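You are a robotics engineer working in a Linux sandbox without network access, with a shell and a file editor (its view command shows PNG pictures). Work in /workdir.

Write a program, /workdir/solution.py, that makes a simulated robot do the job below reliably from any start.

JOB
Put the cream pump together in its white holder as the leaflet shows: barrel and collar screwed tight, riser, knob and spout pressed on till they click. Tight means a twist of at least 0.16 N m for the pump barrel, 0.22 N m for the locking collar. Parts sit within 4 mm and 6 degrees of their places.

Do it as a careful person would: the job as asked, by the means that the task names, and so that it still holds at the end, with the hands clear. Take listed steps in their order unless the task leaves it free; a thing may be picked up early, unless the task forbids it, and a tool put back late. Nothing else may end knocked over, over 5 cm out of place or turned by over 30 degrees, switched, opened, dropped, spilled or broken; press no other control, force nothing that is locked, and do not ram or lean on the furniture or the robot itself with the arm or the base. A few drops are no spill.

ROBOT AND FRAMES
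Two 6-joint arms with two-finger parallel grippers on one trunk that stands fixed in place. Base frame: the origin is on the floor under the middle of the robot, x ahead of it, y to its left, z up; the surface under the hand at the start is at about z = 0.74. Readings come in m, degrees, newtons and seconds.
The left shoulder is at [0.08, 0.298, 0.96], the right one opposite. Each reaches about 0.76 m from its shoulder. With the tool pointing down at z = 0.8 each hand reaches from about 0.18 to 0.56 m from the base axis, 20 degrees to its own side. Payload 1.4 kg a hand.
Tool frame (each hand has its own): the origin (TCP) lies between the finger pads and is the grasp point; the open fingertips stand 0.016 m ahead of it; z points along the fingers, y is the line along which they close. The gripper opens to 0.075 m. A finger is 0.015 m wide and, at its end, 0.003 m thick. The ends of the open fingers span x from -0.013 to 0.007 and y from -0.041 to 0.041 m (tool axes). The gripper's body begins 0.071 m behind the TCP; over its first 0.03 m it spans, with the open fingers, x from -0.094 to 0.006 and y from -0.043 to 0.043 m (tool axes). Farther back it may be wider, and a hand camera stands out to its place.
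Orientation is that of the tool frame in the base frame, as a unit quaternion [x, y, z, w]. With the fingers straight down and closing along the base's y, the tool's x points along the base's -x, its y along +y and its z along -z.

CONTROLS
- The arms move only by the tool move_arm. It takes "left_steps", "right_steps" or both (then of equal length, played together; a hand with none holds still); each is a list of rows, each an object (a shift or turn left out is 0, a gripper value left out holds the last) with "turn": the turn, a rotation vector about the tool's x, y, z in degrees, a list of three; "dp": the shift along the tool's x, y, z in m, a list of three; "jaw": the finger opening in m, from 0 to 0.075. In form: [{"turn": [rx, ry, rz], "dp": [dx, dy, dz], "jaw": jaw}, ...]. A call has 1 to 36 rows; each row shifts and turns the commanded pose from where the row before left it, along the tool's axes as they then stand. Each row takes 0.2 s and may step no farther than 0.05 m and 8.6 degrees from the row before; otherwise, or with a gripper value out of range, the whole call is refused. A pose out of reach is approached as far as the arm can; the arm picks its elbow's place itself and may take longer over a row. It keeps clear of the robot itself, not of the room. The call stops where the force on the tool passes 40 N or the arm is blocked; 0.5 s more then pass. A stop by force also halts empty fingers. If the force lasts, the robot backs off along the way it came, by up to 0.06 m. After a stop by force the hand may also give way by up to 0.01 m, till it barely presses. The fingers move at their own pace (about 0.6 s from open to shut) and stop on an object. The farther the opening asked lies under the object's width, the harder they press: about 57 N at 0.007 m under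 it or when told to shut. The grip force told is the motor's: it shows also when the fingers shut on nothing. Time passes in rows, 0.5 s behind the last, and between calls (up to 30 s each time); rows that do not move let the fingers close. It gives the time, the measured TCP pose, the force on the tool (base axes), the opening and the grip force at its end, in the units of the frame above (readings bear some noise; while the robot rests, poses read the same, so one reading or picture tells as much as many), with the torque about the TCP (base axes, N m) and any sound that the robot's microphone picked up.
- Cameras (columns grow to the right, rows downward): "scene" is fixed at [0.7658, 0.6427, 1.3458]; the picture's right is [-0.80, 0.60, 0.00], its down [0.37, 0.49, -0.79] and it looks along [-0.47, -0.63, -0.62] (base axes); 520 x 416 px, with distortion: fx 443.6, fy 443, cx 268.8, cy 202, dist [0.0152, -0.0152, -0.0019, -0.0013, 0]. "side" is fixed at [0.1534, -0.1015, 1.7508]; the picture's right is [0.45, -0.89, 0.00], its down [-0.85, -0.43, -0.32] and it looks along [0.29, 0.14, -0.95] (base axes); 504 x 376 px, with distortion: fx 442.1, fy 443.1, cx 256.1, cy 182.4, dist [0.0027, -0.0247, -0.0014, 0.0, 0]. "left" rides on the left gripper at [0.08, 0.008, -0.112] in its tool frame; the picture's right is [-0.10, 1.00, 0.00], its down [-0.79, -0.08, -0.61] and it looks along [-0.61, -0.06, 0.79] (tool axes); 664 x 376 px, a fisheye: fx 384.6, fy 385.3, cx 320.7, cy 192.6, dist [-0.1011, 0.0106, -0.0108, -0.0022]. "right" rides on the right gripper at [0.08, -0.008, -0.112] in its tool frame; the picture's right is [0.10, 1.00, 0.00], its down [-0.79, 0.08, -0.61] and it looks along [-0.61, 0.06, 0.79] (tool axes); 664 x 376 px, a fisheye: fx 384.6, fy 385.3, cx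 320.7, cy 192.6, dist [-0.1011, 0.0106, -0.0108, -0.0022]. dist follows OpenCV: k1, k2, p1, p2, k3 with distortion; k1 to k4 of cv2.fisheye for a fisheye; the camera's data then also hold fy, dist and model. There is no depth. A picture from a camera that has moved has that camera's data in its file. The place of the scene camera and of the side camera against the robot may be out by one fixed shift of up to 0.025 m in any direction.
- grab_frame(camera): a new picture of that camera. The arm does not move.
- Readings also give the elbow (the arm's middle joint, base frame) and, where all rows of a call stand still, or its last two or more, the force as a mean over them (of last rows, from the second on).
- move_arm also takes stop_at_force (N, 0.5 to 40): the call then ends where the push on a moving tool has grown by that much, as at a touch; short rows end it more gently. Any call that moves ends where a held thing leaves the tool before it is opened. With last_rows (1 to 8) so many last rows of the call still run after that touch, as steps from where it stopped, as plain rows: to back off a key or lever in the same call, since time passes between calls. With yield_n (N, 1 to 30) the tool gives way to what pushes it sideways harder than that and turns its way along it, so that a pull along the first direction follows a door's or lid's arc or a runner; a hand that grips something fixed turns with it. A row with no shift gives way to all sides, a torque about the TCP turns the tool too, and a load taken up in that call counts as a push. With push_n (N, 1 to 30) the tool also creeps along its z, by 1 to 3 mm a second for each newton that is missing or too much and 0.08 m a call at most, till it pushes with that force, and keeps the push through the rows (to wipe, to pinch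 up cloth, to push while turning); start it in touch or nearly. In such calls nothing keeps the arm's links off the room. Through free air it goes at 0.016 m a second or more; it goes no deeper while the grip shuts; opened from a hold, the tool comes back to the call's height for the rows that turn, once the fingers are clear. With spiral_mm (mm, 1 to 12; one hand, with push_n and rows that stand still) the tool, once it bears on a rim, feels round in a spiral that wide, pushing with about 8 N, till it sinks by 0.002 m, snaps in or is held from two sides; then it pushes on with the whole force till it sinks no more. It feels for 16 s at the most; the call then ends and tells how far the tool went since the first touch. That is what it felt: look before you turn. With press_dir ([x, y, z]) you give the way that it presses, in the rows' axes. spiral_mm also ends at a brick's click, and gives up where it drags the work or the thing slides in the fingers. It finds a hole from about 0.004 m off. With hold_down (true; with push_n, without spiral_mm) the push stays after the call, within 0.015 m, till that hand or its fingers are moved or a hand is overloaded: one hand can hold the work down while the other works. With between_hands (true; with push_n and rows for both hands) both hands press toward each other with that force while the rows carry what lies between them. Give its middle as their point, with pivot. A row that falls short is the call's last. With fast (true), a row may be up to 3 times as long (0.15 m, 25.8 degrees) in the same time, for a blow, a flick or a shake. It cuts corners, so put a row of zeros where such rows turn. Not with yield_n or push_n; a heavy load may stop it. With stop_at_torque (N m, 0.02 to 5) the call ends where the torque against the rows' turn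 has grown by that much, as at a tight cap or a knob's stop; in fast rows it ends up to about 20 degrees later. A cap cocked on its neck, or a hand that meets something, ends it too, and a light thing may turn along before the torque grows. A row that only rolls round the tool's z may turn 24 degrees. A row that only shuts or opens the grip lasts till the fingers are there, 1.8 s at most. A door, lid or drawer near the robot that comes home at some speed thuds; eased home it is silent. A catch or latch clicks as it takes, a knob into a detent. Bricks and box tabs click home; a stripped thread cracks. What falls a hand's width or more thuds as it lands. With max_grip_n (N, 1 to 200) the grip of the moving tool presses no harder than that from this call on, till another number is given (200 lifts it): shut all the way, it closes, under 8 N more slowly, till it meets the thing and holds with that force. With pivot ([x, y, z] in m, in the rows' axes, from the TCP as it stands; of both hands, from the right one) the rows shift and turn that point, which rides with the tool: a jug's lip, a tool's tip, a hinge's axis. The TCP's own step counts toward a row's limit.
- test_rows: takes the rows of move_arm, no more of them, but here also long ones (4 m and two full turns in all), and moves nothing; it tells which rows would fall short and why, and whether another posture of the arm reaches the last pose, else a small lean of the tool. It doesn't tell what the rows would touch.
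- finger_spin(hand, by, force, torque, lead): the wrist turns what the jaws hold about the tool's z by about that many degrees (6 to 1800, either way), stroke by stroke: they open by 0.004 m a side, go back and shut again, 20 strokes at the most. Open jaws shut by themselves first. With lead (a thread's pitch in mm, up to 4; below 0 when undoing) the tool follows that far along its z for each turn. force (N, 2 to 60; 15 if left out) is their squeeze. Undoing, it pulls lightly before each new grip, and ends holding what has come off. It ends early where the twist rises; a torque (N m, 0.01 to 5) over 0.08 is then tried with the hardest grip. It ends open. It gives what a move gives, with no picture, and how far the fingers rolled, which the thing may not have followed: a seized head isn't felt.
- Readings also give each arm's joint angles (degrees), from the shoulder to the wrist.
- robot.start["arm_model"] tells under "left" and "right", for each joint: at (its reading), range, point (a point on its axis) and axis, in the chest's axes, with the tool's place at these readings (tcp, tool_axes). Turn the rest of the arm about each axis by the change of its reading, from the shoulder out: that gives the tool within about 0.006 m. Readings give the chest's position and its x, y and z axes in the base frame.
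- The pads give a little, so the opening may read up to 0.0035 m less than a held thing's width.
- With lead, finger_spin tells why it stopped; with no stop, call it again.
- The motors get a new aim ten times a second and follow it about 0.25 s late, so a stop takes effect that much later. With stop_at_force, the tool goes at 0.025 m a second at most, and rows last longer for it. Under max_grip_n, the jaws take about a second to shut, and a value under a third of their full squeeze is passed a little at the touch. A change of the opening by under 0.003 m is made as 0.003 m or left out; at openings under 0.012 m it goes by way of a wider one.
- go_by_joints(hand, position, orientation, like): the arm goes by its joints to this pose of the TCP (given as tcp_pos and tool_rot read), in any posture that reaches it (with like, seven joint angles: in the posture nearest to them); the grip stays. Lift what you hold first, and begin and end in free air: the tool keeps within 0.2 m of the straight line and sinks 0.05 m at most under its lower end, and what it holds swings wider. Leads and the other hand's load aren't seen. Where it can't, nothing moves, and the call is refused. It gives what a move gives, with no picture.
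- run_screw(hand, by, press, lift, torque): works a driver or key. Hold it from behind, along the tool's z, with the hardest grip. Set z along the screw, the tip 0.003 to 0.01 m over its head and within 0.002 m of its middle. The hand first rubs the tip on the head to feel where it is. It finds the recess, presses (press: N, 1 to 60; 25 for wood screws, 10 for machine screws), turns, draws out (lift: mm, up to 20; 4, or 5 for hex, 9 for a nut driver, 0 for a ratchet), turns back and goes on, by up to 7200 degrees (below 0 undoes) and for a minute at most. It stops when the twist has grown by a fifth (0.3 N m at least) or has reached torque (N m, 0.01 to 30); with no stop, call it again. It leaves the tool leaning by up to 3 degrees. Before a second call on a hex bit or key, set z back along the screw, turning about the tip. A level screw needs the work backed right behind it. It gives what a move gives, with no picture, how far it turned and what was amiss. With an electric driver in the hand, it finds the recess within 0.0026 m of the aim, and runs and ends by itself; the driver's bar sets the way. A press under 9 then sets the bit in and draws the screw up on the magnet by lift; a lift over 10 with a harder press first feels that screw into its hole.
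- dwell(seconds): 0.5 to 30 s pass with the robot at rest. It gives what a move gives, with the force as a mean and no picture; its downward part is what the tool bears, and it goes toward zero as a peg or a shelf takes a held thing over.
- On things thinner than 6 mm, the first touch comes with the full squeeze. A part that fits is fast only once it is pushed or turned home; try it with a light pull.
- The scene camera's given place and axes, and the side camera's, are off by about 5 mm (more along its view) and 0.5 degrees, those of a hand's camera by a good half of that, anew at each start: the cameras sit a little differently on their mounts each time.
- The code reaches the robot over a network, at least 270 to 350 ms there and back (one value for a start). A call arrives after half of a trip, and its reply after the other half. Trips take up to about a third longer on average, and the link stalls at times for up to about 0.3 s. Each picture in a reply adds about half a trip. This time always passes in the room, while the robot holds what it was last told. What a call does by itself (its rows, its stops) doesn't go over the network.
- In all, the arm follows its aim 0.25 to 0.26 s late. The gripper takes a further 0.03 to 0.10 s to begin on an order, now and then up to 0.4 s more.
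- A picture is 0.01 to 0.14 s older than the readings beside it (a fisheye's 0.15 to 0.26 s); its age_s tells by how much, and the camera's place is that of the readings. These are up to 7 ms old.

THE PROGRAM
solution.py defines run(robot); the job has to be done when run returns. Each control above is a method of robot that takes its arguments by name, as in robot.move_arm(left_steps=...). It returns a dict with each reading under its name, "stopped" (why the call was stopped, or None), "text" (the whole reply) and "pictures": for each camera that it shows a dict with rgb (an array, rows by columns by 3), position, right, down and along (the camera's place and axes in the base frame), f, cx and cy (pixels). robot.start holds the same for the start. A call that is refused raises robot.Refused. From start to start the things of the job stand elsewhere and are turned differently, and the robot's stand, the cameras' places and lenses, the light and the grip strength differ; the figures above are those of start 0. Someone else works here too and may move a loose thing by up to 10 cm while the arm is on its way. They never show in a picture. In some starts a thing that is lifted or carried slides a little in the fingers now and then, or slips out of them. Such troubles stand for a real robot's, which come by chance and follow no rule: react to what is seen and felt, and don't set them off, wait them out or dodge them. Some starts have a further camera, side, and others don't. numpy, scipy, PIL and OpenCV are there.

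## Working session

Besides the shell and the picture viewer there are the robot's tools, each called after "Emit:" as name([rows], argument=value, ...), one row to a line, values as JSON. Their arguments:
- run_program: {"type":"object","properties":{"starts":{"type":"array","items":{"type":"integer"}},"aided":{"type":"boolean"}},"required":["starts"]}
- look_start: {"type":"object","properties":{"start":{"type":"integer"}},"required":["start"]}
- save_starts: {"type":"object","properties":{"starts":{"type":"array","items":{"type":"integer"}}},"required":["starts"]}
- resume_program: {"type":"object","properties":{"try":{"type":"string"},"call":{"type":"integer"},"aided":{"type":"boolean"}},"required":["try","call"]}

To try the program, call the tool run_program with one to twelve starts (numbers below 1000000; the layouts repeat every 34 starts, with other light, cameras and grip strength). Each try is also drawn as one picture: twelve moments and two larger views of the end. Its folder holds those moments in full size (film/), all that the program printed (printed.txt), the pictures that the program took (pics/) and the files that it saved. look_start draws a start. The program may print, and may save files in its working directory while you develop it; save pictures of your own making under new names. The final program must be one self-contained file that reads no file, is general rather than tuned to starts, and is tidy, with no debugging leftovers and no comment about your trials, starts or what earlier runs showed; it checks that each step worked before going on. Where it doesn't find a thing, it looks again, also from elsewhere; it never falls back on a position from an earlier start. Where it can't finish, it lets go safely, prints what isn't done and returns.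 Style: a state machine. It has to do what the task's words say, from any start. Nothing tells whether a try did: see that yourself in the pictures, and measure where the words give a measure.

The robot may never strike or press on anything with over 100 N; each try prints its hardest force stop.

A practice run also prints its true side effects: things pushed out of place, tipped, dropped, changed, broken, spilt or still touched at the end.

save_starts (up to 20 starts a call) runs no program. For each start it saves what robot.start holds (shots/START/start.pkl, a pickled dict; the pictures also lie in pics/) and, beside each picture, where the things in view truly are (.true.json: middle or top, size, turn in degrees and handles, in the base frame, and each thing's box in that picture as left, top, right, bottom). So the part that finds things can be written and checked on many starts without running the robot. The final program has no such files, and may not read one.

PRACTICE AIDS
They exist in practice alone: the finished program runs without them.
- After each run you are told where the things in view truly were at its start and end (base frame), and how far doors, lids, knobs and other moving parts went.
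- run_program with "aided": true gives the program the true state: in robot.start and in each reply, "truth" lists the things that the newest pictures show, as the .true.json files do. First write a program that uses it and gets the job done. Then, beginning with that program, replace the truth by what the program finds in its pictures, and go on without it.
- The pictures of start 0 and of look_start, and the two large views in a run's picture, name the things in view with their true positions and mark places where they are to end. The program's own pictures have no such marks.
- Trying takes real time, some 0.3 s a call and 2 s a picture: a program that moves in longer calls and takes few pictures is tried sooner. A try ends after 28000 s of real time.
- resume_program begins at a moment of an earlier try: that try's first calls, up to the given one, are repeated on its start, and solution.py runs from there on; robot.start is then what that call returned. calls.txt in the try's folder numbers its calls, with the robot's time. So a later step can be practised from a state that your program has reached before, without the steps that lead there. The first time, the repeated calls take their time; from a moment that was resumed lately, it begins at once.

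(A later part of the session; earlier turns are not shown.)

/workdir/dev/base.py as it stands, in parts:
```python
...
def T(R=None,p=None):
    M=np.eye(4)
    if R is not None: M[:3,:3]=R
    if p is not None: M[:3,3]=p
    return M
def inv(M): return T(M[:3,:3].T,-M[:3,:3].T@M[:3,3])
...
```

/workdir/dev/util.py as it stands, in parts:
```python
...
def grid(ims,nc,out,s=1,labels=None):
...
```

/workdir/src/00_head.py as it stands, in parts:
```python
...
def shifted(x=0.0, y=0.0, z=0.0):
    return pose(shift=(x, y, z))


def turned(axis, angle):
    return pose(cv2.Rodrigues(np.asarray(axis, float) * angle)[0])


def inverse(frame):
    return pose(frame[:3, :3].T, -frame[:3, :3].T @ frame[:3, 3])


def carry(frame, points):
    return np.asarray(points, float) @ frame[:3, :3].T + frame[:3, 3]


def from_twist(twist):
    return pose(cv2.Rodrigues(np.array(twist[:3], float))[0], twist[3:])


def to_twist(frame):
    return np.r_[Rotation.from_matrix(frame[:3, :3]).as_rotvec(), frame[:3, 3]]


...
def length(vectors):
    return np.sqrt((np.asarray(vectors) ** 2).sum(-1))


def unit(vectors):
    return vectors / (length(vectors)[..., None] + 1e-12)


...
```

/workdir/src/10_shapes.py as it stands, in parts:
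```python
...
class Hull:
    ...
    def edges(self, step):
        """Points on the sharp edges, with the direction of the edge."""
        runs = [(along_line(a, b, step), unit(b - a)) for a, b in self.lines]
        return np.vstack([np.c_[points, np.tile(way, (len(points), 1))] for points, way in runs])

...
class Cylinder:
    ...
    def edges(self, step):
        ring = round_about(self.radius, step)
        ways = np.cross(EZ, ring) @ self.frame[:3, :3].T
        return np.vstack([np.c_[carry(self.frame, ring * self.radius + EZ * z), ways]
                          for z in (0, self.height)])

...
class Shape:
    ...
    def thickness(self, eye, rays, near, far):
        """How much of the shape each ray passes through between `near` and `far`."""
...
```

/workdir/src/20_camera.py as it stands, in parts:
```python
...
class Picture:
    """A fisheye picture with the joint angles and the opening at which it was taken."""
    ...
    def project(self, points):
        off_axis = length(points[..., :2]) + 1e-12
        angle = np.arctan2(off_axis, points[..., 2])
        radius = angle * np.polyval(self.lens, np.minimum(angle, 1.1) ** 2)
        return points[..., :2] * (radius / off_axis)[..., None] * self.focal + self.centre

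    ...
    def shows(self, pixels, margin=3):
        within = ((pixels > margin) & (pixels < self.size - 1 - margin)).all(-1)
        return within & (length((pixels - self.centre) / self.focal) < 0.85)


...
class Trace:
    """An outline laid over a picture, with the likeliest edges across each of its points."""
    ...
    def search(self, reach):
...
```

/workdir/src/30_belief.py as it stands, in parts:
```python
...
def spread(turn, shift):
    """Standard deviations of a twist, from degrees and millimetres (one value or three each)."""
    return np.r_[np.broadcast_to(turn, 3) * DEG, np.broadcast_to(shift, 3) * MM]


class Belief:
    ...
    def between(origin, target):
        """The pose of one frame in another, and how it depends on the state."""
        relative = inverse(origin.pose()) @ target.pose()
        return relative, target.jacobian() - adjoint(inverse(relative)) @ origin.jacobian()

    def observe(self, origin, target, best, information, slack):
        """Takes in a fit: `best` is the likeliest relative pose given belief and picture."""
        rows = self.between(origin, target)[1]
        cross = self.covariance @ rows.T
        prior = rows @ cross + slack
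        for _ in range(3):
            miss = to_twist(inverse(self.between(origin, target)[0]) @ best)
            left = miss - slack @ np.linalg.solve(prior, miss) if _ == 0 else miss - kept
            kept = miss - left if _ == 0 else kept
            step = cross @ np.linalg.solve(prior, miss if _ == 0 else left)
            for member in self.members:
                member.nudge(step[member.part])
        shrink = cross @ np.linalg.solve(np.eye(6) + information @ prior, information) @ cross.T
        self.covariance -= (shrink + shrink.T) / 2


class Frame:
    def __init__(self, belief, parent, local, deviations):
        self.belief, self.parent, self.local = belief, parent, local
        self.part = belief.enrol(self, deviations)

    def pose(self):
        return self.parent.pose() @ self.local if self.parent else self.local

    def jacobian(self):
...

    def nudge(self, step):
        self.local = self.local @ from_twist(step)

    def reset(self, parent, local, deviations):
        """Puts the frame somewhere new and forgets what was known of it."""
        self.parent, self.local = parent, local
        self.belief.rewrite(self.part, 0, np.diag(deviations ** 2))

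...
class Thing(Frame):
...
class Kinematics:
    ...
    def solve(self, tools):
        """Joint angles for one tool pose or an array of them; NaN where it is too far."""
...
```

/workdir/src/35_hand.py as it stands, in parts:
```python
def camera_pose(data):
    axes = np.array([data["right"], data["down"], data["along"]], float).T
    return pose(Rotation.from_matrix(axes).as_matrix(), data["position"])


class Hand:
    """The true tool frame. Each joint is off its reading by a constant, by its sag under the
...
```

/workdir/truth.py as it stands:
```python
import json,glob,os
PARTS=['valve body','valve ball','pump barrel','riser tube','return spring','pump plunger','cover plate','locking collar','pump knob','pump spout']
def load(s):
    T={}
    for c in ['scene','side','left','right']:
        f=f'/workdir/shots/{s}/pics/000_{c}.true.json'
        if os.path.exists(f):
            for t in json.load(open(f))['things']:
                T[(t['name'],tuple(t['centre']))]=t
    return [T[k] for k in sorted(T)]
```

View /workdir/start0/pics/000_scene.png

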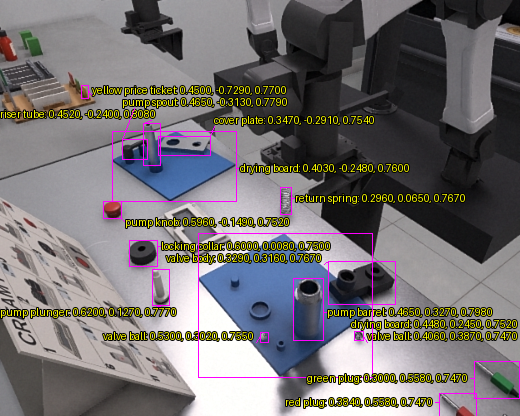

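```bash
cd /workdir && cat dev/v1.py dev/cal1.py dev/cal2.py dev/calm.py; python -c "
import pickle
L=pickle.load(open('runs/005_start0/log.pkl','rb'))
print(len(L))
for i,l in enumerate(L): print(i,l['cam'],l['tag']['name'],end='; ')
print(L[0]['truth'][0]); print({k:v for k,v in L[0]['pic'].items() if k!='rgb'}); print(L[0]['r'])
"
```

```text
from util import *
import sys
def corrected(s,e):
    "rough true camera from the joint model of start 0"
    return campose(e['pic'])
def show(s,names,out,n=330):
    L=pickle.load(open(f'/workdir/runs/005_start{s}/log.pkl','rb')); ims=[];lab=[]
    for i,e in enumerate(L):
        t=e['tag']
        if t['name'] in names:
            ims.append(crop(e['pic'],campose(e['pic']),t['centre'],max(t['size'])*1.15+0.035,n)[0]); lab.append(f"{s}:{i} {t['name']}")
    return ims,lab
if __name__=='__main__':
    a,l=show(0,['valve body','pump barrel','cover plate'],None,400); b,m=show(24,['valve body','pump barrel'],None,400)
    grid(a+b,5,'/workdir/tmp/a.png',1,l+m)
    a,l=show(0,['return spring','pump plunger','riser tube','locking collar','pump knob','pump spout'],None); b,m=show(24,['return spring','pump plunger','cover plate'],None)
    grid(a+b,6,'/workdir/tmp/b.png',1,l+m)
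from util import *
from base import *
from truth import load
from scipy.optimize import least_squares
from scipy.ndimage import map_coordinates
def rect(l,w,z,step=0.006):
    C=np.array([[-l/2,-w/2,z],[l/2,-w/2,z],[l/2,w/2,z],[-l/2,w/2,z]]); P=[];D=[]
    for a,b in zip(C,np.roll(C,-1,0)):
        n=int(np.linalg.norm(b-a)/step); t=(np.arange(n)+.5)/n
        P.append(a+t[:,None]*(b-a)); D.append(np.tile((b-a)/np.linalg.norm(b-a),(n,1)))
    return np.vstack(P),np.vstack(D)
def blue(rgb):
    f=rgb.astype(np.float32); return (f[...,2]-f[...,0])/(f[...,2]+f[...,0]+20)
def board_pts(B,cam):
    P,D=rect(0.24,0.2,0.008); P=app(B,P); D=D@B[:3,:3].T; N=np.cross(D,[0,0,1.])
    facing=((cam-P)*N).sum(1)>0; P[facing,2]-=0.008
    return P,D,N
def boards(s):
    return [T(Rz(rad(t['yaw'])),[t['centre'][0],t['centre'][1],0.74]) for t in load(s) if t['name']=='drying board']
def match(pic,F,C,P,D,N,rng):
    Ci=inv(C); X=app(Ci,P); u=project(pic,X); t=project(pic,app(Ci,P+1e-3*D))-u; n=np.c_[t[:,1],-t[:,0]]; n/=np.linalg.norm(n,axis=1)[:,None]
    o=project(pic,app(Ci,P+1e-3*N))-u; n*=np.sign((n*o).sum(1))[:,None]
    s=np.arange(-rng-2,rng+2.1,0.5); S=u[:,None]+s[None,:,None]*n[:,None]
    V=map_coordinates(F,[S[...,1],S[...,0]],order=1,cval=np.nan); G=np.nan_to_num(V[:,:-4]-V[:,4:]); s=s[2:-2]
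    k=G[:,1:-1].argmax(1)+1; i=np.arange(len(k)); g=G[i,k]; dd=0.5*(G[i,k-1]-G[i,k+1])/(G[i,k-1]-2*g+G[i,k+1]-1e-9)
    good=(g>8)&(X[:,2]>0.02)&(u[:,0]>25)&(u[:,0]<620)&(u[:,1]>3)&(u[:,1]<372)
    return good,u+n*(s[k]+0.5*np.clip(dd,-1,1))[:,None],n
def handmask(L,h):
    ims=np.array([cv2.cvtColor(e['pic']['rgb'],cv2.COLOR_RGB2GRAY) for e in L if e['cam']==h])
    return cv2.dilate((np.percentile(ims,80,axis=0)<135).astype(np.uint8),np.ones((9,9)))>0
def fitcam(e,Bs,mask,C0=None):
    pic=e['pic']; C0=campose(pic) if C0 is None else C0; f=pic['rgb'].astype(np.float32); F=cv2.GaussianBlur(f[...,2]-f[...,0],(0,0),0.7); F[mask]=np.nan
    x=np.zeros(6); mk=lambda x:T(expm(x[:3])@C0[:3,:3],C0[:3,3]+x[3:])
    for rng in (30,20,10,5,3,2):
        C=mk(x); P,D,N=[np.vstack(a) for a in zip(*[board_pts(B,C[:3,3]) for B in Bs])]
        g,u,n=match(pic,F,C,P,D,N,rng); P,u,n=P[g],u[g],n[g]
        res=lambda x:np.r_[((project(pic,app(inv(mk(x)),P))-u)*n).sum(1),x[:3]/0.1,x[3:]/(0.003 if rng>10 else 0.03)]
        r=least_squares(res,x,loss='cauchy',f_scale=rng/5); x=r.x
    cov=np.linalg.inv(r.jac.T@r.jac)
    return mk(x),x,g.sum(),np.median(abs(r.fun[:-6])),np.sqrt(np.diag(cov))
if __name__=='__main__':
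  for s in (0,17):
    L=pickle.load(open(f'/workdir/runs/004_start{s}/log.pkl','rb')); Bs=boards(s); M={h:handmask(L,h) for h in SIDE}; ims=[]; out=[]
    for i,e in enumerate(L):
        h=e['cam']; C,x,n,m,sd=fitcam(e,Bs,M[h]); Tr=pose_of(e['r'],h); rel=inv(Tr)@campose(e['pic']); Tt=C@inv(rel)
        out.append((C,n,m,sd))
        if s==0 and i%2==0: print(i,h[0],deg(e['tag']).round(0).astype(int),'tcp',((Tt[:3,3]-Tr[:3,3])*1000).round(0),'rot',deg(x[:3]).round(1),n,round(m,2),(sd[3:].max()*1000).round(1))
        im=e['pic']['rgb'].copy()
        for CC,col in((campose(e['pic']),(255,0,0)),(C,(0,255,0))):
            for B in Bs:
                for u in project(e['pic'],app(inv(CC),board_pts(B,CC[:3,3])[0])): cv2.circle(im,tuple(np.clip(u,-99,999).round().astype(int)),1,col,-1)
        ims.append(im)
    pickle.dump(out,open(f'/workdir/tmp/cal{s}.pkl','wb'))
    if s==0: idx=[0,6,20,26,36,52]; grid([ims[i] for i in idx],3,'/workdir/tmp/a.png',1,idx)
from cal1 import *
def feats(h,q):
    a,q2,q3,q4,b,r=q; phi=q2+q3+q4
    M=fk(h,q); com=app(M,[-0.04,0,-0.11]); rad_=np.array([np.cos(a),np.sin(a),0])
    uc=(com-[0.06,0.3*SIDE[h],0])@rad_-0.02; ue=L1*np.sin(q2); uw=ue+L2*np.sin(q2+q3-A2)
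    t4=1.0*(uc-uw); t3=1.0*(uc-ue)+1.0*(uw-ue)*0.6; t2=uc+1.0*(ue+0.6*(uw-ue))+1.4*ue/2
    ax5=Rz(a)@Ry(phi)@[1,0,0]; W=app(M,[-X4,0,-L4]); t5=np.cross(com-W,[0,0,-1])@ax5
    return np.array([t2,t3,t4,t5])
NP=16
def model(h,q,rel,x):
    t=feats(h,q); dq=x[:6].copy(); dq[1:5]+=x[6:10]*(t-[0.7,0.38,0,0])
    return fk(h,q+dq)@rel@T(expm(x[10:13]),x[13:16])
for s in (0,17):
    L=pickle.load(open(f'/workdir/runs/004_start{s}/log.pkl','rb')); Bs0=boards(s); M={h:handmask(L,h) for h in SIDE}
    rel={h:np.median([inv(pose_of(e['r'],h))@campose(e['pic']) for e in L if e['cam']==h],axis=0) for h in SIDE}
    for h in SIDE: u,_,v=np.linalg.svd(rel[h][:3,:3]); rel[h][:3,:3]=u@v
    for e in L:
        e['q']=ik(e['cam'],campose(e['pic'])@inv(rel[e['cam']])); f=e['pic']['rgb'].astype(np.float32); e['F']=cv2.GaussianBlur(f[...,2]-f[...,0],(0,0),0.7); e['F'][M[e['cam']]]=np.nan
    x=np.zeros(2*NP+6); sig=np.r_[np.tile(np.r_[[0.05]*6,[0.1,0.1,0.3,0.3],[0.01]*3,[0.004]*3],2),[0.0004,0.0004,0.005]*2]
    getB=lambda x:[B@T(Rz(x[2*NP+3*i+2]),[*x[2*NP+3*i:2*NP+3*i+2],0]) for i,B in enumerate(Bs0)]
    cam=lambda e,x:model(e['cam'],e['q'],rel[e['cam']],x[:NP] if e['cam']=='left' else x[NP:2*NP])
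    for rng in (30,15,8,5,4):
        Bs=getB(x); obs=[]
        for e in L:
            C=cam(e,x)
            for i,B in enumerate(Bs):
                P,D,N=board_pts(B,C[:3,3]); g,u,n=match(e['pic'],e['F'],C,P,D,N,rng); obs.append((e,i,app(inv(B),P[g]),u[g],n[g]))
        def res(x):
            Bs=getB(x); return np.concatenate([((project(e['pic'],app(inv(cam(e,x))@Bs[i],P))-u)*n).sum(1) for e,i,P,u,n in obs if len(P)]+[x/sig*2])
        r=least_squares(res,x,loss='soft_l1',f_scale=rng/8,x_scale=sig,max_nfev=8); x=r.x
    print(s,'median res',np.median(abs(r.fun)),np.percentile(abs(r.fun),90))
    for k in (0,NP): print(' off',deg(x[k:k+6]).round(2),'compl',deg(x[k+6:k+10]).round(2),'cam',deg(x[k+10:k+13]).round(2),(x[k+13:k+16]*1000).round(1))
    print(x[2*NP:])
    out=[]
    for i,e in enumerate(L):
        C,d,n,m,sd=fitcam(e,getB(x),M[e['cam']],cam(e,x)) if False else (None,)*5
    pickle.dump(dict(C=[cam(e,x) for e in L],B=getB(x),x=x,rel=rel),open(f'/workdir/tmp/cal{s}.pkl','wb'))
    k=0;per={}
    for e,i,P,u,n in obs: per.setdefault(id(e),[]).extend(r.fun[k:k+len(P)]); k+=len(P)
    print(np.round([np.median(np.abs(v)) for v in per.values()],1))
from util import *
def feats(h,q):
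    a,q2,q3,q4,b,r=q; phi=q2+q3+q4
    M=fk(h,q); com=app(M,[-0.04,0,-0.11]); rad_=np.array([np.cos(a),np.sin(a),0])
    uc=(com-[0.06,0.3*SIDE[h],0])@rad_-0.02; ue=L1*np.sin(q2); uw=ue+L2*np.sin(q2+q3-A2)
    t4=1.0*(uc-uw); t3=1.0*(uc-ue)+1.0*(uw-ue)*0.6; t2=uc+1.0*(ue+0.6*(uw-ue))+1.4*ue/2
    ax5=Rz(a)@Ry(phi)@[1,0,0]; W=app(M,[-X4,0,-L4]); t5=np.cross(com-W,[0,0,-1])@ax5
    return np.array([t2,t3,t4,t5])
def tool_true(h,q,K):
    x=K['x'][:16] if h=='left' else K['x'][16:32]
    t=feats(h,q); dq=x[:6].copy(); dq[1:5]+=x[6:10]*(t-[0.7,0.38,0,0])
    return fk(h,q+dq),K['rel'][h]@T(expm(x[10:13]),x[13:16])
def cam_true(e,K):
    h=e['cam']; a,b=tool_true(h,ik(h,campose(e['pic'])@inv(K['rel'][h])),K); return a@b
def gridlines(im,w,h,res,c,step=0.01):
    im=np.ascontiguousarray(im)
    for k in range(-40,41):
        x=int((k*step-c[0]+w/2)/res); y=int((h/2-(k*step-c[1]))/res); col=(255,0,0) if k==0 else (0,200,0) if k%5==0 else None
        if col: cv2.line(im,(x,0),(x,9999),col,1); cv2.line(im,(0,y),(9999,y),col,1)
        for j in range(-40,41): cv2.circle(im,(x,int((h/2-(j*step-c[1]))/res)),1,(255,255,0),-1)
    return im
52
0 left valve body; 1 left valve body; 2 left valve body; 3 left valve body; 4 left valve ball; 5 left valve ball; 6 left valve ball; 7 left valve ball; 8 left valve ball; 9 left valve ball; 10 left valve ball; 11 left valve ball; 12 left return spring; 13 left return spring; 14 left return spring; 15 left return spring; 16 left pump plunger; 17 left pump plunger; 18 left pump plunger; 19 left pump plunger; 20 left pump barrel; 21 left pump barrel; 22 left pump barrel; 23 left pump barrel; 24 left locking collar; 25 left locking collar; 26 left locking collar; 27 left locking collar; 28 left holder; 29 left holder; 30 left holder; 31 left holder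; 32 right cover plate; 33 right cover plate; 34 right cover plate; 35 right cover plate; 36 right riser tube; 37 right riser tube; 38 right riser tube; 39 right riser tube; 40 right pump knob; 41 right pump knob; 42 right pump knob; 43 right pump knob; 44 right pump spout; 45 right pump spout; 46 right pump spout; 47 right pump spout; 48 right holder; 49 right holder; 50 right holder; 51 right holder; {'name': 'valve body', 'centre': [0.329, 0.316, 0.767], 'size': [0.11, 0.052, 0.041], 'yaw': -8.0, 'tilt': 6, 'foot_top_z': [0.74, 0.793]}
{'position': array([0.3075, 0.3248, 0.9899]), 'right': array([0.1903, 0.9816, 0.0156]), 'down': array([ 0.9426, -0.1872,  0.2764]), 'along': array([ 0.2743, -0.0378, -0.9609]), 'f': 384.6, 'cx': 320.7, 'cy': 192.6, 'fy': 385.3, 'dist': array([-0.1011,  0.0106, -0.0108, -0.0022]), 'model': 'fisheye', 'age_s': 0.226}
{'stopped': None, 'text': 'time_s: 9.4\nleft_tcp_pos: [0.3414, 0.3202, 0.8566]\nleft_tool_rot: [0.045, 0.981, 0.035, -0.184]\nleft_force: [-0.2, 0.1, 2.2]\nleft_mean force: [-0.95, 0.47, 1.56]\nleft_wrist_torque: [-0.04, -0.04, -0.02]\nleft_finger_gap: 0.075\nleft_finger_force: 0.1\nleft_joint angles: [-0.4, 37.2, 0.0, 91.5, 72.4, 95.0, -4.7]\nleft_elbow: [0.239, 0.3008, 1.1699]\nright_tcp_pos: [0.2975, -0.4645, 0.98]\nright_tool_rot: [0.291, 0.954, -0.022, 0.065]\nright_force: [-1.7, 1.4, -1.4]\nright_mean force: [-1.61, 0.8, -1.55]\nright_wrist_torque: [-0.02, 0.04, 0.02]\nright_finger_gap: 0.075\nright_finger_force: 0.0\nright_joint angles: [-34.5, 5.9, 0.0, 97.6, 68.6, 90.1, -0.6]\nright_elbow: [0.0989, -0.3269, 1.2232]\nchest position: [0.0001, 0.0, 0.96]\nchest axes: [[1.0, 0.0, 0.0], [0.0, 1.0, 0.0], [0.0, 0.0, 1.0]]', 'time_s': 9.4, 'left_tcp_pos': [0.3414, 0.3202, 0.8566], 'left_tool_rot': [0.045, 0.981, 0.035, -0.184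], 'left_force': [-0.2, 0.1, 2.2], 'left_mean force': [-0.95, 0.47, 1.56], 'left_wrist_torque': [-0.04, -0.04, -0.02], 'left_finger_gap': 0.075, 'left_finger_force': 0.1, 'left_joint angles': [-0.4, 37.2, 0.0, 91.5, 72.4, 95.0, -4.7], 'left_elbow': [0.239, 0.3008, 1.1699], 'right_tcp_pos': [0.2975, -0.4645, 0.98], 'right_tool_rot': [0.291, 0.954, -0.022, 0.065], 'right_force': [-1.7, 1.4, -1.4], 'right_mean force': [-1.61, 0.8, -1.55], 'right_wrist_torque': [-0.02, 0.04, 0.02], 'right_finger_gap': 0.075, 'right_finger_force': 0.0, 'right_joint angles': [-34.5, 5.9, 0.0, 97.6, 68.6, 90.1, -0.6], 'right_elbow': [0.0989, -0.3269, 1.2232], 'chest position': [0.0001, 0.0, 0.96], 'chest axes': [[1.0, 0.0, 0.0], [0.0, 1.0, 0.0], [0.0, 0.0, 1.0]]}
```

```bash
cd /workdir && python - <<'EOF'
import re
p='src/30_belief.py'; s=open(p).read()
a=s.index('    def observe(self'); b=s.index('class Frame:')
s=s[:a]+'''    def observe(self, origin, target, best, information, slack):
        """Takes in a fit. `best` is the likeliest relative pose given belief and picture, and
        `slack` the covariance of what the picture may be wrong by as a whole."""
        relative, rows = self.between(origin, target)
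        cross = self.covariance @ rows.T
        prior = rows @ cross + 1e-12 * np.eye(6)
        miss = to_twist(inverse(relative) @ best)
        aim = relative @ from_twist(prior @ np.linalg.solve(prior + slack, miss))
        for _ in range(2):
            step = cross @ np.linalg.solve(prior, to_twist(inverse(origin.seen(target)) @ aim))
            for member in self.members:
                member.nudge(step[member.part])
        gain = np.linalg.solve(np.eye(6) + information @ (prior + slack), information)
        shrink = cross @ gain @ cross.T
        self.covariance -= (shrink + shrink.T) / 2


'''+s[b:]
s=s.replace('''    def nudge(self, step):
        self.local = self.local @ from_twist(step)
''','''    def seen(self, other):
        return inverse(self.pose()) @ other.pose()

    def nudge(self, step):
        self.local = self.local @ from_twist(step)
''')
open(p,'w').write(s)
EOF
cat > src/25_fit.py <<'EOF'
@dataclass
class Fit:
    relative: np.ndarray        # the shape's pose in the camera's frame
    information: np.ndarray
    support: float              # how much of the outline lies on edges
    expected: float             # how much of it is in view

    @property
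    def share(self):
        return self.support / self.expected


def seen_outline(picture, shape, relative, screens):
    """The outline less what is out of the picture or behind the screens (shape, pose)."""
    outline = shape.outline(inverse(relative)[:3, 3])
    points = carry(relative, outline.points + 0.3 * MM * outline.normals)
    keep = picture.shows(picture.project(points))
    for screen, place in screens:
        centre = carry(place, screen.centre)
        near = keep & (length(np.cross(unit(points), centre)) < screen.radius)
        if near.any():
            hidden = screen.thickness(inverse(place)[:3, 3], points[near] @ place[:3, :3], 0, 1)
            keep[near] = hidden < 0.02 * MM
    return outline[keep]


DRAWS = np.random.default_rng(0).normal(size=(150, 6)) * np.r_[0, np.full(149, 1.2)][:, None]


def fit_outline(picture, shape, relative, prior, screens):
    """The pose near `relative` at which the shape lies best on the picture's edges."""
    stiffness, twist = np.linalg.inv(prior), np.zeros(6)
    for stage in range(3):
        here = relative @ from_twist(twist)
        outline = seen_outline(picture, shape, here, screens)
        if len(outline) < 8:
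            return None
        trace = Trace(picture, shape, outline, here)
        doubt = np.sqrt(((trace.jacobian @ prior) * trace.jacobian).sum(1))
        reach = np.clip(3 * np.percentile(doubt, 80) / 4 ** stage, 3, 45)
        trace.search(reach)
        steps = DRAWS[:int(reach * 5) - 14] @ np.linalg.cholesky(prior).T / 4 ** stage
        for blur in np.geomspace(max(1.2, reach / 7), 0.7, 6 if len(steps) > 1 else 3):
            information, pull = trace.pull(steps, blur)
            steps = np.linalg.solve(information + stiffness, (pull - stiffness @ twist)[..., None])[..., 0]
        support = trace.support(steps)
        best = np.argmax(support - 0.2 * (((twist + steps) @ stiffness) * (twist + steps)).sum(1))
        twist = to_twist(from_twist(twist) @ from_twist(steps[best]))
        if reach == 3:
            break
    return Fit(relative @ from_twist(twist), information[best], support[best], trace.weights.sum())
EOF
cat > src/40_world.py <<'EOF'
SHAPES = {"holder": HOLDER, "left board": BOARD, "right board": BOARD, "body": BODY,
          "first ball": BALL, "second ball": BALL, "barrel": BARREL, "riser": RISER,
          "spring": SPRING, "plunger": PLUNGER, "cover": COVER, "collar": COLLAR, "knob": KNOB,
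          "spout": SPOUT}


class World:
    def __init__(self, start):
        self.belief = Belief()
        self.hands = {name: Hand(self.belief, name, start) for name in ("left", "right")}
        self.things = {name: Thing(self.belief, name, shape) for name, shape in SHAPES.items()}

    def known(self):
        return [thing for thing in self.things.values() if thing.known]

    def screens(self, hand, but=None):
        """All that may hide something from a hand's camera, in that camera's frame."""
        back = inverse(hand.camera.pose())
        pieces = [(thing.shape, thing.pose()) for thing in self.known() if thing is not but]
        for each in self.hands.values():
            pieces += each.pieces()[each is hand:]
        return [(shape, back @ place) for shape, place in pieces]

    def match(self, hand, picture, thing, enough=0.4):
        """Fits one thing to the picture and, where it fits, learns from that."""
        relative, rows = self.belief.between(hand.camera, thing)
        toward = carry(inverse(relative), (0, 0, 0)) - thing.shape.centre
        slack = np.diag(spread(0.2, 0.1) ** 2)
        slack[3:, 3:] += np.outer(toward, toward) * (0.2 * MM / thing.shape.radius) ** 2
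        fit = fit_outline(picture, thing.shape, relative, rows @ self.belief.covariance @ rows.T + slack,
                          self.screens(hand, thing))
        if fit and fit.share > enough:
            self.belief.observe(hand.camera, thing, fit.relative, fit.information, slack)
        return fit
EOF
cat > dev/lib.py <<'EOF'
import glob,sys,pickle,time,os
sys.path.insert(0,'/workdir'); sys.path.insert(0,'/workdir/dev')
os.environ.setdefault('OMP_NUM_THREADS','1'); os.environ.setdefault('OPENBLAS_NUM_THREADS','1')
for _f in sorted(glob.glob('/workdir/src/*.py')): exec(compile(open(_f).read(),_f,'exec'))
from util import grid,crop
from truth import load
np.set_printoptions(precision=3,suppress=True,linewidth=170)
def start_of(s): return pickle.load(open(f'/workdir/shots/{s%34}/start.pkl','rb'))
def arrive(W,e):
    "feed a log entry's readings to the hands; returns hand, picture"
    for n,h in W.hands.items():
        if n==e['cam']: tool=camera_pose(e['pic'])@inverse(h.mount)
        else: tool=pose(Rotation.from_quat(e['r'][n+'_tool_rot']).as_matrix(),e['r'][n+'_tcp_pos'])
        h.arrive(h.kinematics.solve(tool),e['r'][n+'_finger_gap'])
    h=W.hands[e['cam']]; return h,Picture(e['pic'],h.joints,h.gap)
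def zoom(picture,centre,size,n=400,pieces=(),screens=None,up=None,gamma=1):
    "pinhole crop round a camera-frame point with outlines of (shape, relative) drawn"
    D=length(centre); z=centre/D; x=unit(np.cross(z,up)) if up is not None else unit(np.cross(EY,z)); R=np.c_[x,np.cross(z,x),z]; f=n*D/size
    X,Y=np.meshgrid(np.arange(n)-n/2,np.arange(n)-n/2); u=picture.project(np.stack([X/f,Y/f,np.ones_like(X)],-1)@R.T).astype(np.float32)
    im=cv2.remap(picture.rgb,u[...,0],u[...,1],cv2.INTER_CUBIC)
    if gamma!=1: im=(255*(im/255.)**gamma).astype(np.uint8)
    for sh,rel in pieces:
        o=seen_outline(picture,sh,rel,[s for s in (screens or []) if not (s[0] is sh and np.allclose(s[1],rel,atol=2e-2))])
        P=carry(rel,o.points)@R
        for p,out in zip(P[:,:2]/P[:,2:]*f+n/2,o.outer): cv2.circle(im,tuple(np.clip(p*16,-9999,99999).round().astype(int)),14,(0,255,0) if out else (255,0,255),-1,cv2.LINE_AA,4)
    return im
TN={'valve body':'body','pump barrel':'barrel','riser tube':'riser','return spring':'spring','pump plunger':'plunger','cover plate':'cover','locking collar':'collar','pump knob':'knob','pump spout':'spout'}
def named(truth):
    out={}
    for t in truth:
        if t['name'] in TN: out[TN[t['name']]]=t
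        elif t['name']=='valve ball': out['second ball' if 'first ball' in out else 'first ball']=t
        elif t['name']=='drying board': out['left board' if t['centre'][1]>0 else 'right board']=t
    return out
EOF
cat > dev/t1.py <<'EOF'
from lib import *
s=0
W=World(start_of(s)); T=named(load(s))
for n,t in T.items():
    th=W.things[n]; R=turned(EZ,t['yaw']*DEG)
    if 'board' in n: th.reset(None,shifted(*t['centre'][:2],0.748)@R,spread((0.02,0.02,0.5),(0.4,0.4,0.05)))
    else: th.reset(None,shifted(*t['centre'])@R@shifted(*-th.shape.centre),spread((t['tilt']+.1,t['tilt']+.1,1),(1,1,1)))
    th.known=True
    print(n,t['centre'],t['size'],t['yaw'],t['tilt'],t['foot_top_z'])
th=W.things['holder']; th.reset(None,shifted(0.45,0.01,0.748)@turned(EZ,-90*DEG),spread((0.02,0.02,5),(10,10,0.3)))
L=pickle.load(open(f'runs/004_start{s}/log.pkl','rb'))
t0=time.time()
for i,e in enumerate(L):
    h,p=arrive(W,e); o=''
    for n in ('left board','right board'):
        r0=h.camera.seen(W.things[n])
        f=W.match(h,p,W.things[n])
        if f: o+=f' {n[0]} {f.share:.2f}/{f.expected:.0f}'
    if i%5==0: print(i,e['cam'],o)
print(time.time()-t0)
for h in W.hands.values(): print(h.errors/DEG, to_twist(inverse(h.mount)@h.camera.local)/spread(1,1))
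pickle.dump(W,open('tmp/W0.pkl','wb'))
EOF
python dev/t1.py
```

```text
cover [0.347, -0.291, 0.754] [0.12, 0.056, 0.013] 133.0 0 [0.748, 0.761]
right board [0.403, -0.248, 0.76] [0.24, 0.2, 0.039] -81.0 0 [0.74, 0.779]
left board [0.448, 0.245, 0.752] [0.24, 0.2, 0.024] -90.0 0 [0.74, 0.764]
collar [0.6, 0.008, 0.75] [0.049, 0.049, 0.02] -3.0 0 [0.74, 0.76]
barrel [0.465, 0.327, 0.798] [0.041, 0.041, 0.101] -75.0 0 [0.748, 0.849]
knob [0.596, -0.149, 0.752] [0.036, 0.036, 0.024] 122.0 0 [0.74, 0.764]
plunger [0.62, 0.127, 0.777] [0.026, 0.026, 0.075] 12.0 0 [0.74, 0.815]
spout [0.465, -0.313, 0.779] [0.025, 0.074, 0.028] -81.0 1 [0.764, 0.794]
spring [0.296, 0.065, 0.767] [0.024, 0.024, 0.055] -22.0 0 [0.74, 0.795]
riser [0.452, -0.24, 0.808] [0.022, 0.022, 0.121] -81.0 0 [0.748, 0.869]
first ball [0.406, 0.387, 0.747] [0.014, 0.014, 0.014] 130.0 0 [0.74, 0.754]
second ball [0.53, 0.302, 0.755] [0.014, 0.014, 0.014] 159.0 0 [0.748, 0.762]
body [0.329, 0.316, 0.767] [0.11, 0.052, 0.041] -8.0 6 [0.74, 0.793]
0 left  l 0.79/93 r 0.67/25
5 left  l 0.80/80 r 0.45/31
10 left  l 0.83/51 r 0.22/22
15 left  l 0.81/65
20 left  l 0.60/35
25 left  r 0.38/43
30 right  l 0.55/29 r 0.72/55
35 right  r 0.81/60
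40 right  l 0.69/17 r 0.80/70
45 right  r 0.80/85
50 right  l 0.64/53 r 0.51/38
55 right  l 0.42/52
3.291063070297241
[ 0.618  1.417 -2.438  3.595 -0.308  1.238 -0.965 10.389  3.251  1.213  0.     0.    -0.     0.    -0.001  0.   ] [-0.112  0.065  0.056  0.345 -1.983  2.753]
[-0.291  1.662 -3.016  3.647  0.203 -3.295 -0.451  8.591  2.994 -0.111  0.128 -0.011 -0.187  0.101  0.51   0.224] [-0.07   0.163  0.216 -3.078 -0.42   8.529]
```

```bash
cd /workdir && cat > dev/t2.py <<'EOF'
from lib import *
s=0
W=pickle.load(open('tmp/W0.pkl','rb'))
for n,t in W.things.items(): t.shape=SHAPES[n]
L=pickle.load(open(f'runs/005_start{s}/log.pkl','rb'))
out=[]
for i,e in enumerate(L):
    h,p=arrive(W,e)
    for n in ('left board','right board'): W.match(h,p,W.things[n])
    t=e['tag']
    if t['name']=='holder': th=W.things['holder']
    else: th=min(W.known(),key=lambda x:length(x.centre()-t['centre']))
    f=W.match(h,p,th,0.3)
    rel=f.relative if f else h.camera.seen(th)
    out.append(dict(i=i,name=th.name,p=p,rel=rel,screens=W.screens(h,th),up=h.camera.pose()[2,:3],share=f.share if f else 0))
    print(i,th.name,f and round(f.share,2),end='; ')
pickle.dump(out,open('tmp/close0.pkl','wb'))
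print(W.things['holder'].pose())
EOF
python dev/t2.py
cat > dev/t3.py <<'EOF'
from lib import *
out=pickle.load(open('tmp/close0.pkl','rb'))
ims=[];lab=[]
names=sys.argv[1].split(',')
for o in out:
    if o['name'] in names:
        sh=SHAPES[o['name']]; c=carry(o['rel'],sh.centre)
        for pieces in ([],[(sh,o['rel'])]):
            ims.append(zoom(o['p'],c,sh.radius*2.1,470,pieces,o['screens'],o['up'],0.6 if sh.tone=='dark' else 1)); lab.append(f"{o['i']} {o['share']:.2f}")
grid(ims,4,'tmp/a.png',1,lab)
EOF
python dev/t3.py body,holder
```

```text
0 body 0.59; 1 body 0.66; 2 body 0.54; 3 body 0.6; 4 second ball 0.29; 5 second ball 0.41; 6 second ball 0.31; 7 second ball 0.27; 8 first ball 0.25; 9 first ball 0.3; 10 first ball 0.4; 11 first ball 0.32; 12 spring 0.53; 13 spring 0.49; 14 spring 0.36; 15 spring 0.41; 16 plunger 0.67; 17 plunger 0.65; 18 plunger 0.65; 19 plunger 0.65; 20 barrel 0.42; 21 barrel 0.4; 22 barrel 0.41; 23 barrel 0.47; 24 collar 0.73; 25 collar 0.73; 26 collar 0.71; 27 collar 0.19; 28 holder 0.28; 29 holder 0.21; 30 holder 0.4; 31 holder 0.32; 32 cover 0.53; 33 cover 0.67; 34 cover 0.39; 35 cover 0.57; 36 riser 0.59; 37 riser 0.61; 38 riser 0.6; 39 riser 0.61; 40 knob 0.63; 41 knob 0.64; 42 knob 0.59; 43 knob 0.67; 44 spout 0.67; 45 spout 0.39; 46 spout 0.22; 47 spout 0.37; 48 holder 0.29; 49 holder 0.33; 50 holder 0.43; 51 holder 0.37; [[ 0.006  1.    -0.     0.484]
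 [-1.     0.006  0.     0.015]
 [ 0.     0.     1.     0.748]
 [ 0.     0.     0.     1.   ]]
```

View /workdir/tmp/a.png

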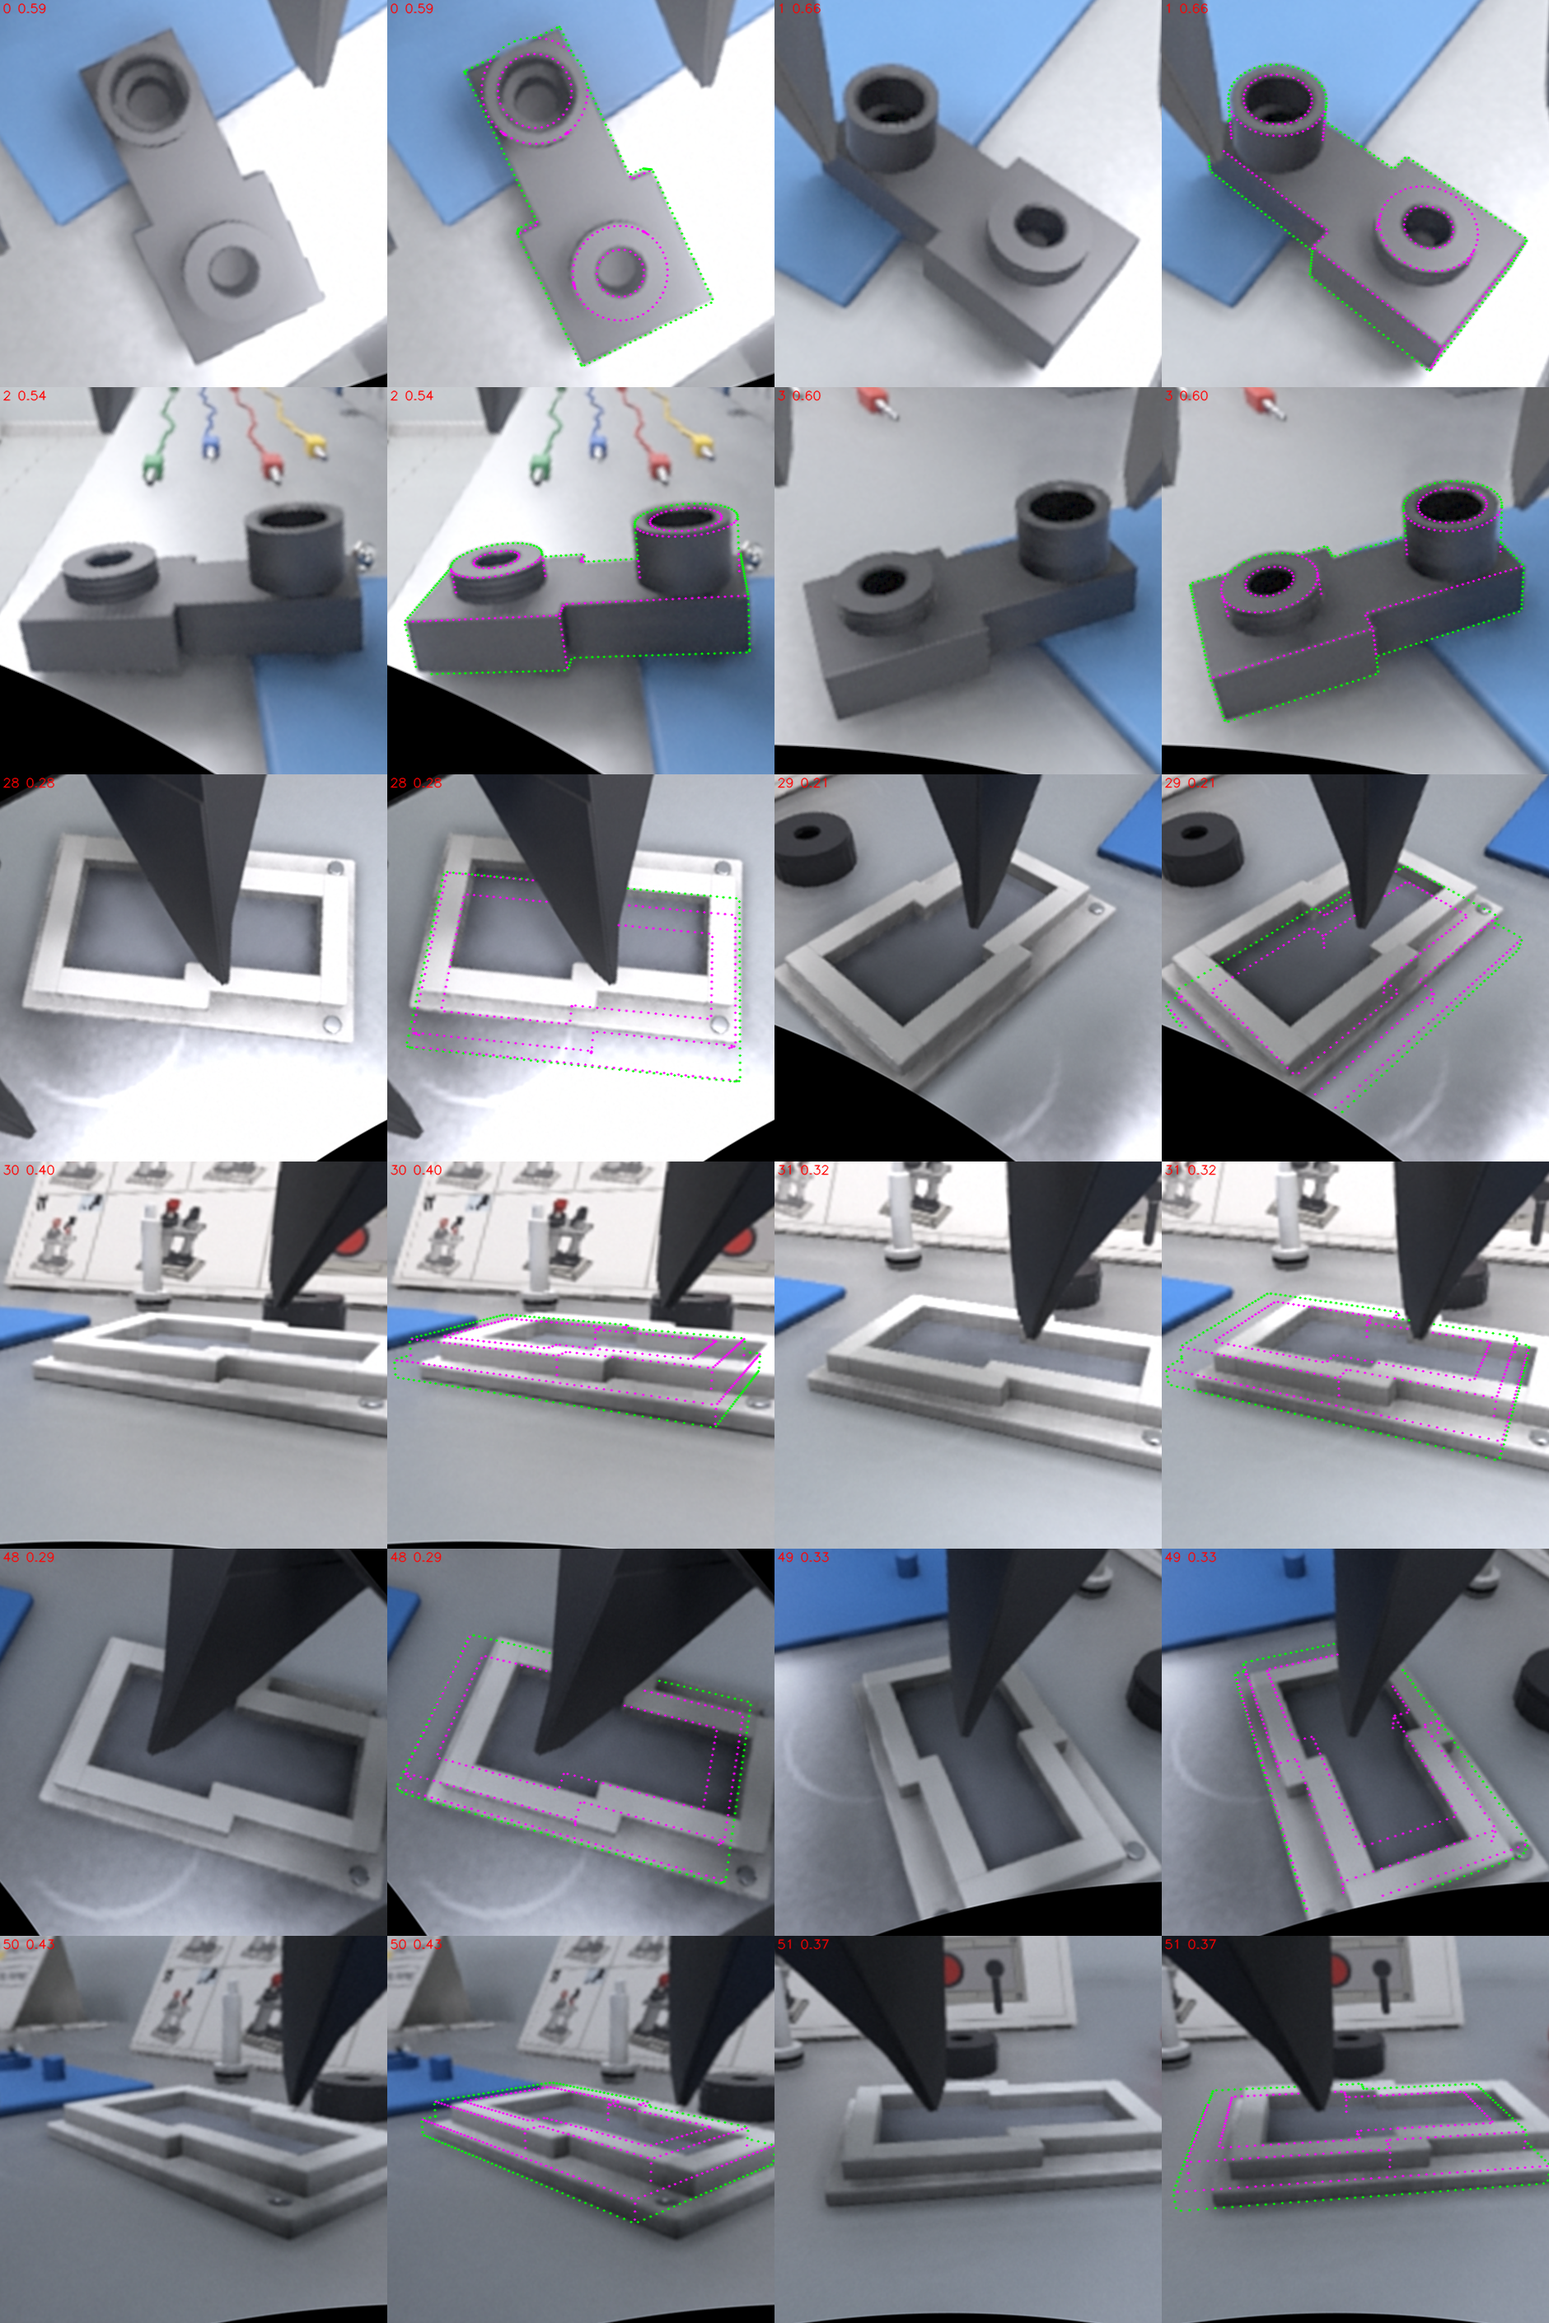

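```bash
cd /workdir && sed -i 's/^L=pickle.load(open(f.runs\/005/W.things["holder"].reset(None,shifted(0.470,0.012,0.748)@turned(EZ,-90*DEG),spread((0.02,0.02,2),(2,2,0.3)))\n&/' dev/t2.py && python dev/t2.py | tail -5 && python dev/t3.py barrel,riser,cover
```

```text
0 body 0.59; 1 body 0.66; 2 body 0.54; 3 body 0.6; 4 second ball 0.29; 5 second ball 0.41; 6 second ball 0.31; 7 second ball 0.27; 8 first ball 0.25; 9 first ball 0.3; 10 first ball 0.4; 11 first ball 0.32; 12 spring 0.53; 13 spring 0.49; 14 spring 0.36; 15 spring 0.41; 16 plunger 0.67; 17 plunger 0.65; 18 plunger 0.65; 19 plunger 0.65; 20 barrel 0.42; 21 barrel 0.4; 22 barrel 0.41; 23 barrel 0.47; 24 collar 0.73; 25 collar 0.73; 26 collar 0.71; 27 collar 0.19; 28 holder 0.24; 29 holder 0.32; 30 holder 0.32; 31 holder 0.23; 32 cover 0.53; 33 cover 0.67; 34 cover 0.39; 35 cover 0.57; 36 riser 0.59; 37 riser 0.61; 38 riser 0.6; 39 riser 0.61; 40 knob 0.63; 41 knob 0.64; 42 knob 0.59; 43 knob 0.67; 44 spout 0.67; 45 spout 0.39; 46 spout 0.22; 47 spout 0.37; 48 holder 0.24; 49 holder 0.29; 50 holder 0.32; 51 holder 0.34; [[ 0.009  1.    -0.     0.472]
 [-1.     0.009  0.     0.012]
 [ 0.     0.     1.     0.749]
 [ 0.     0.     0.     1.   ]]
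```

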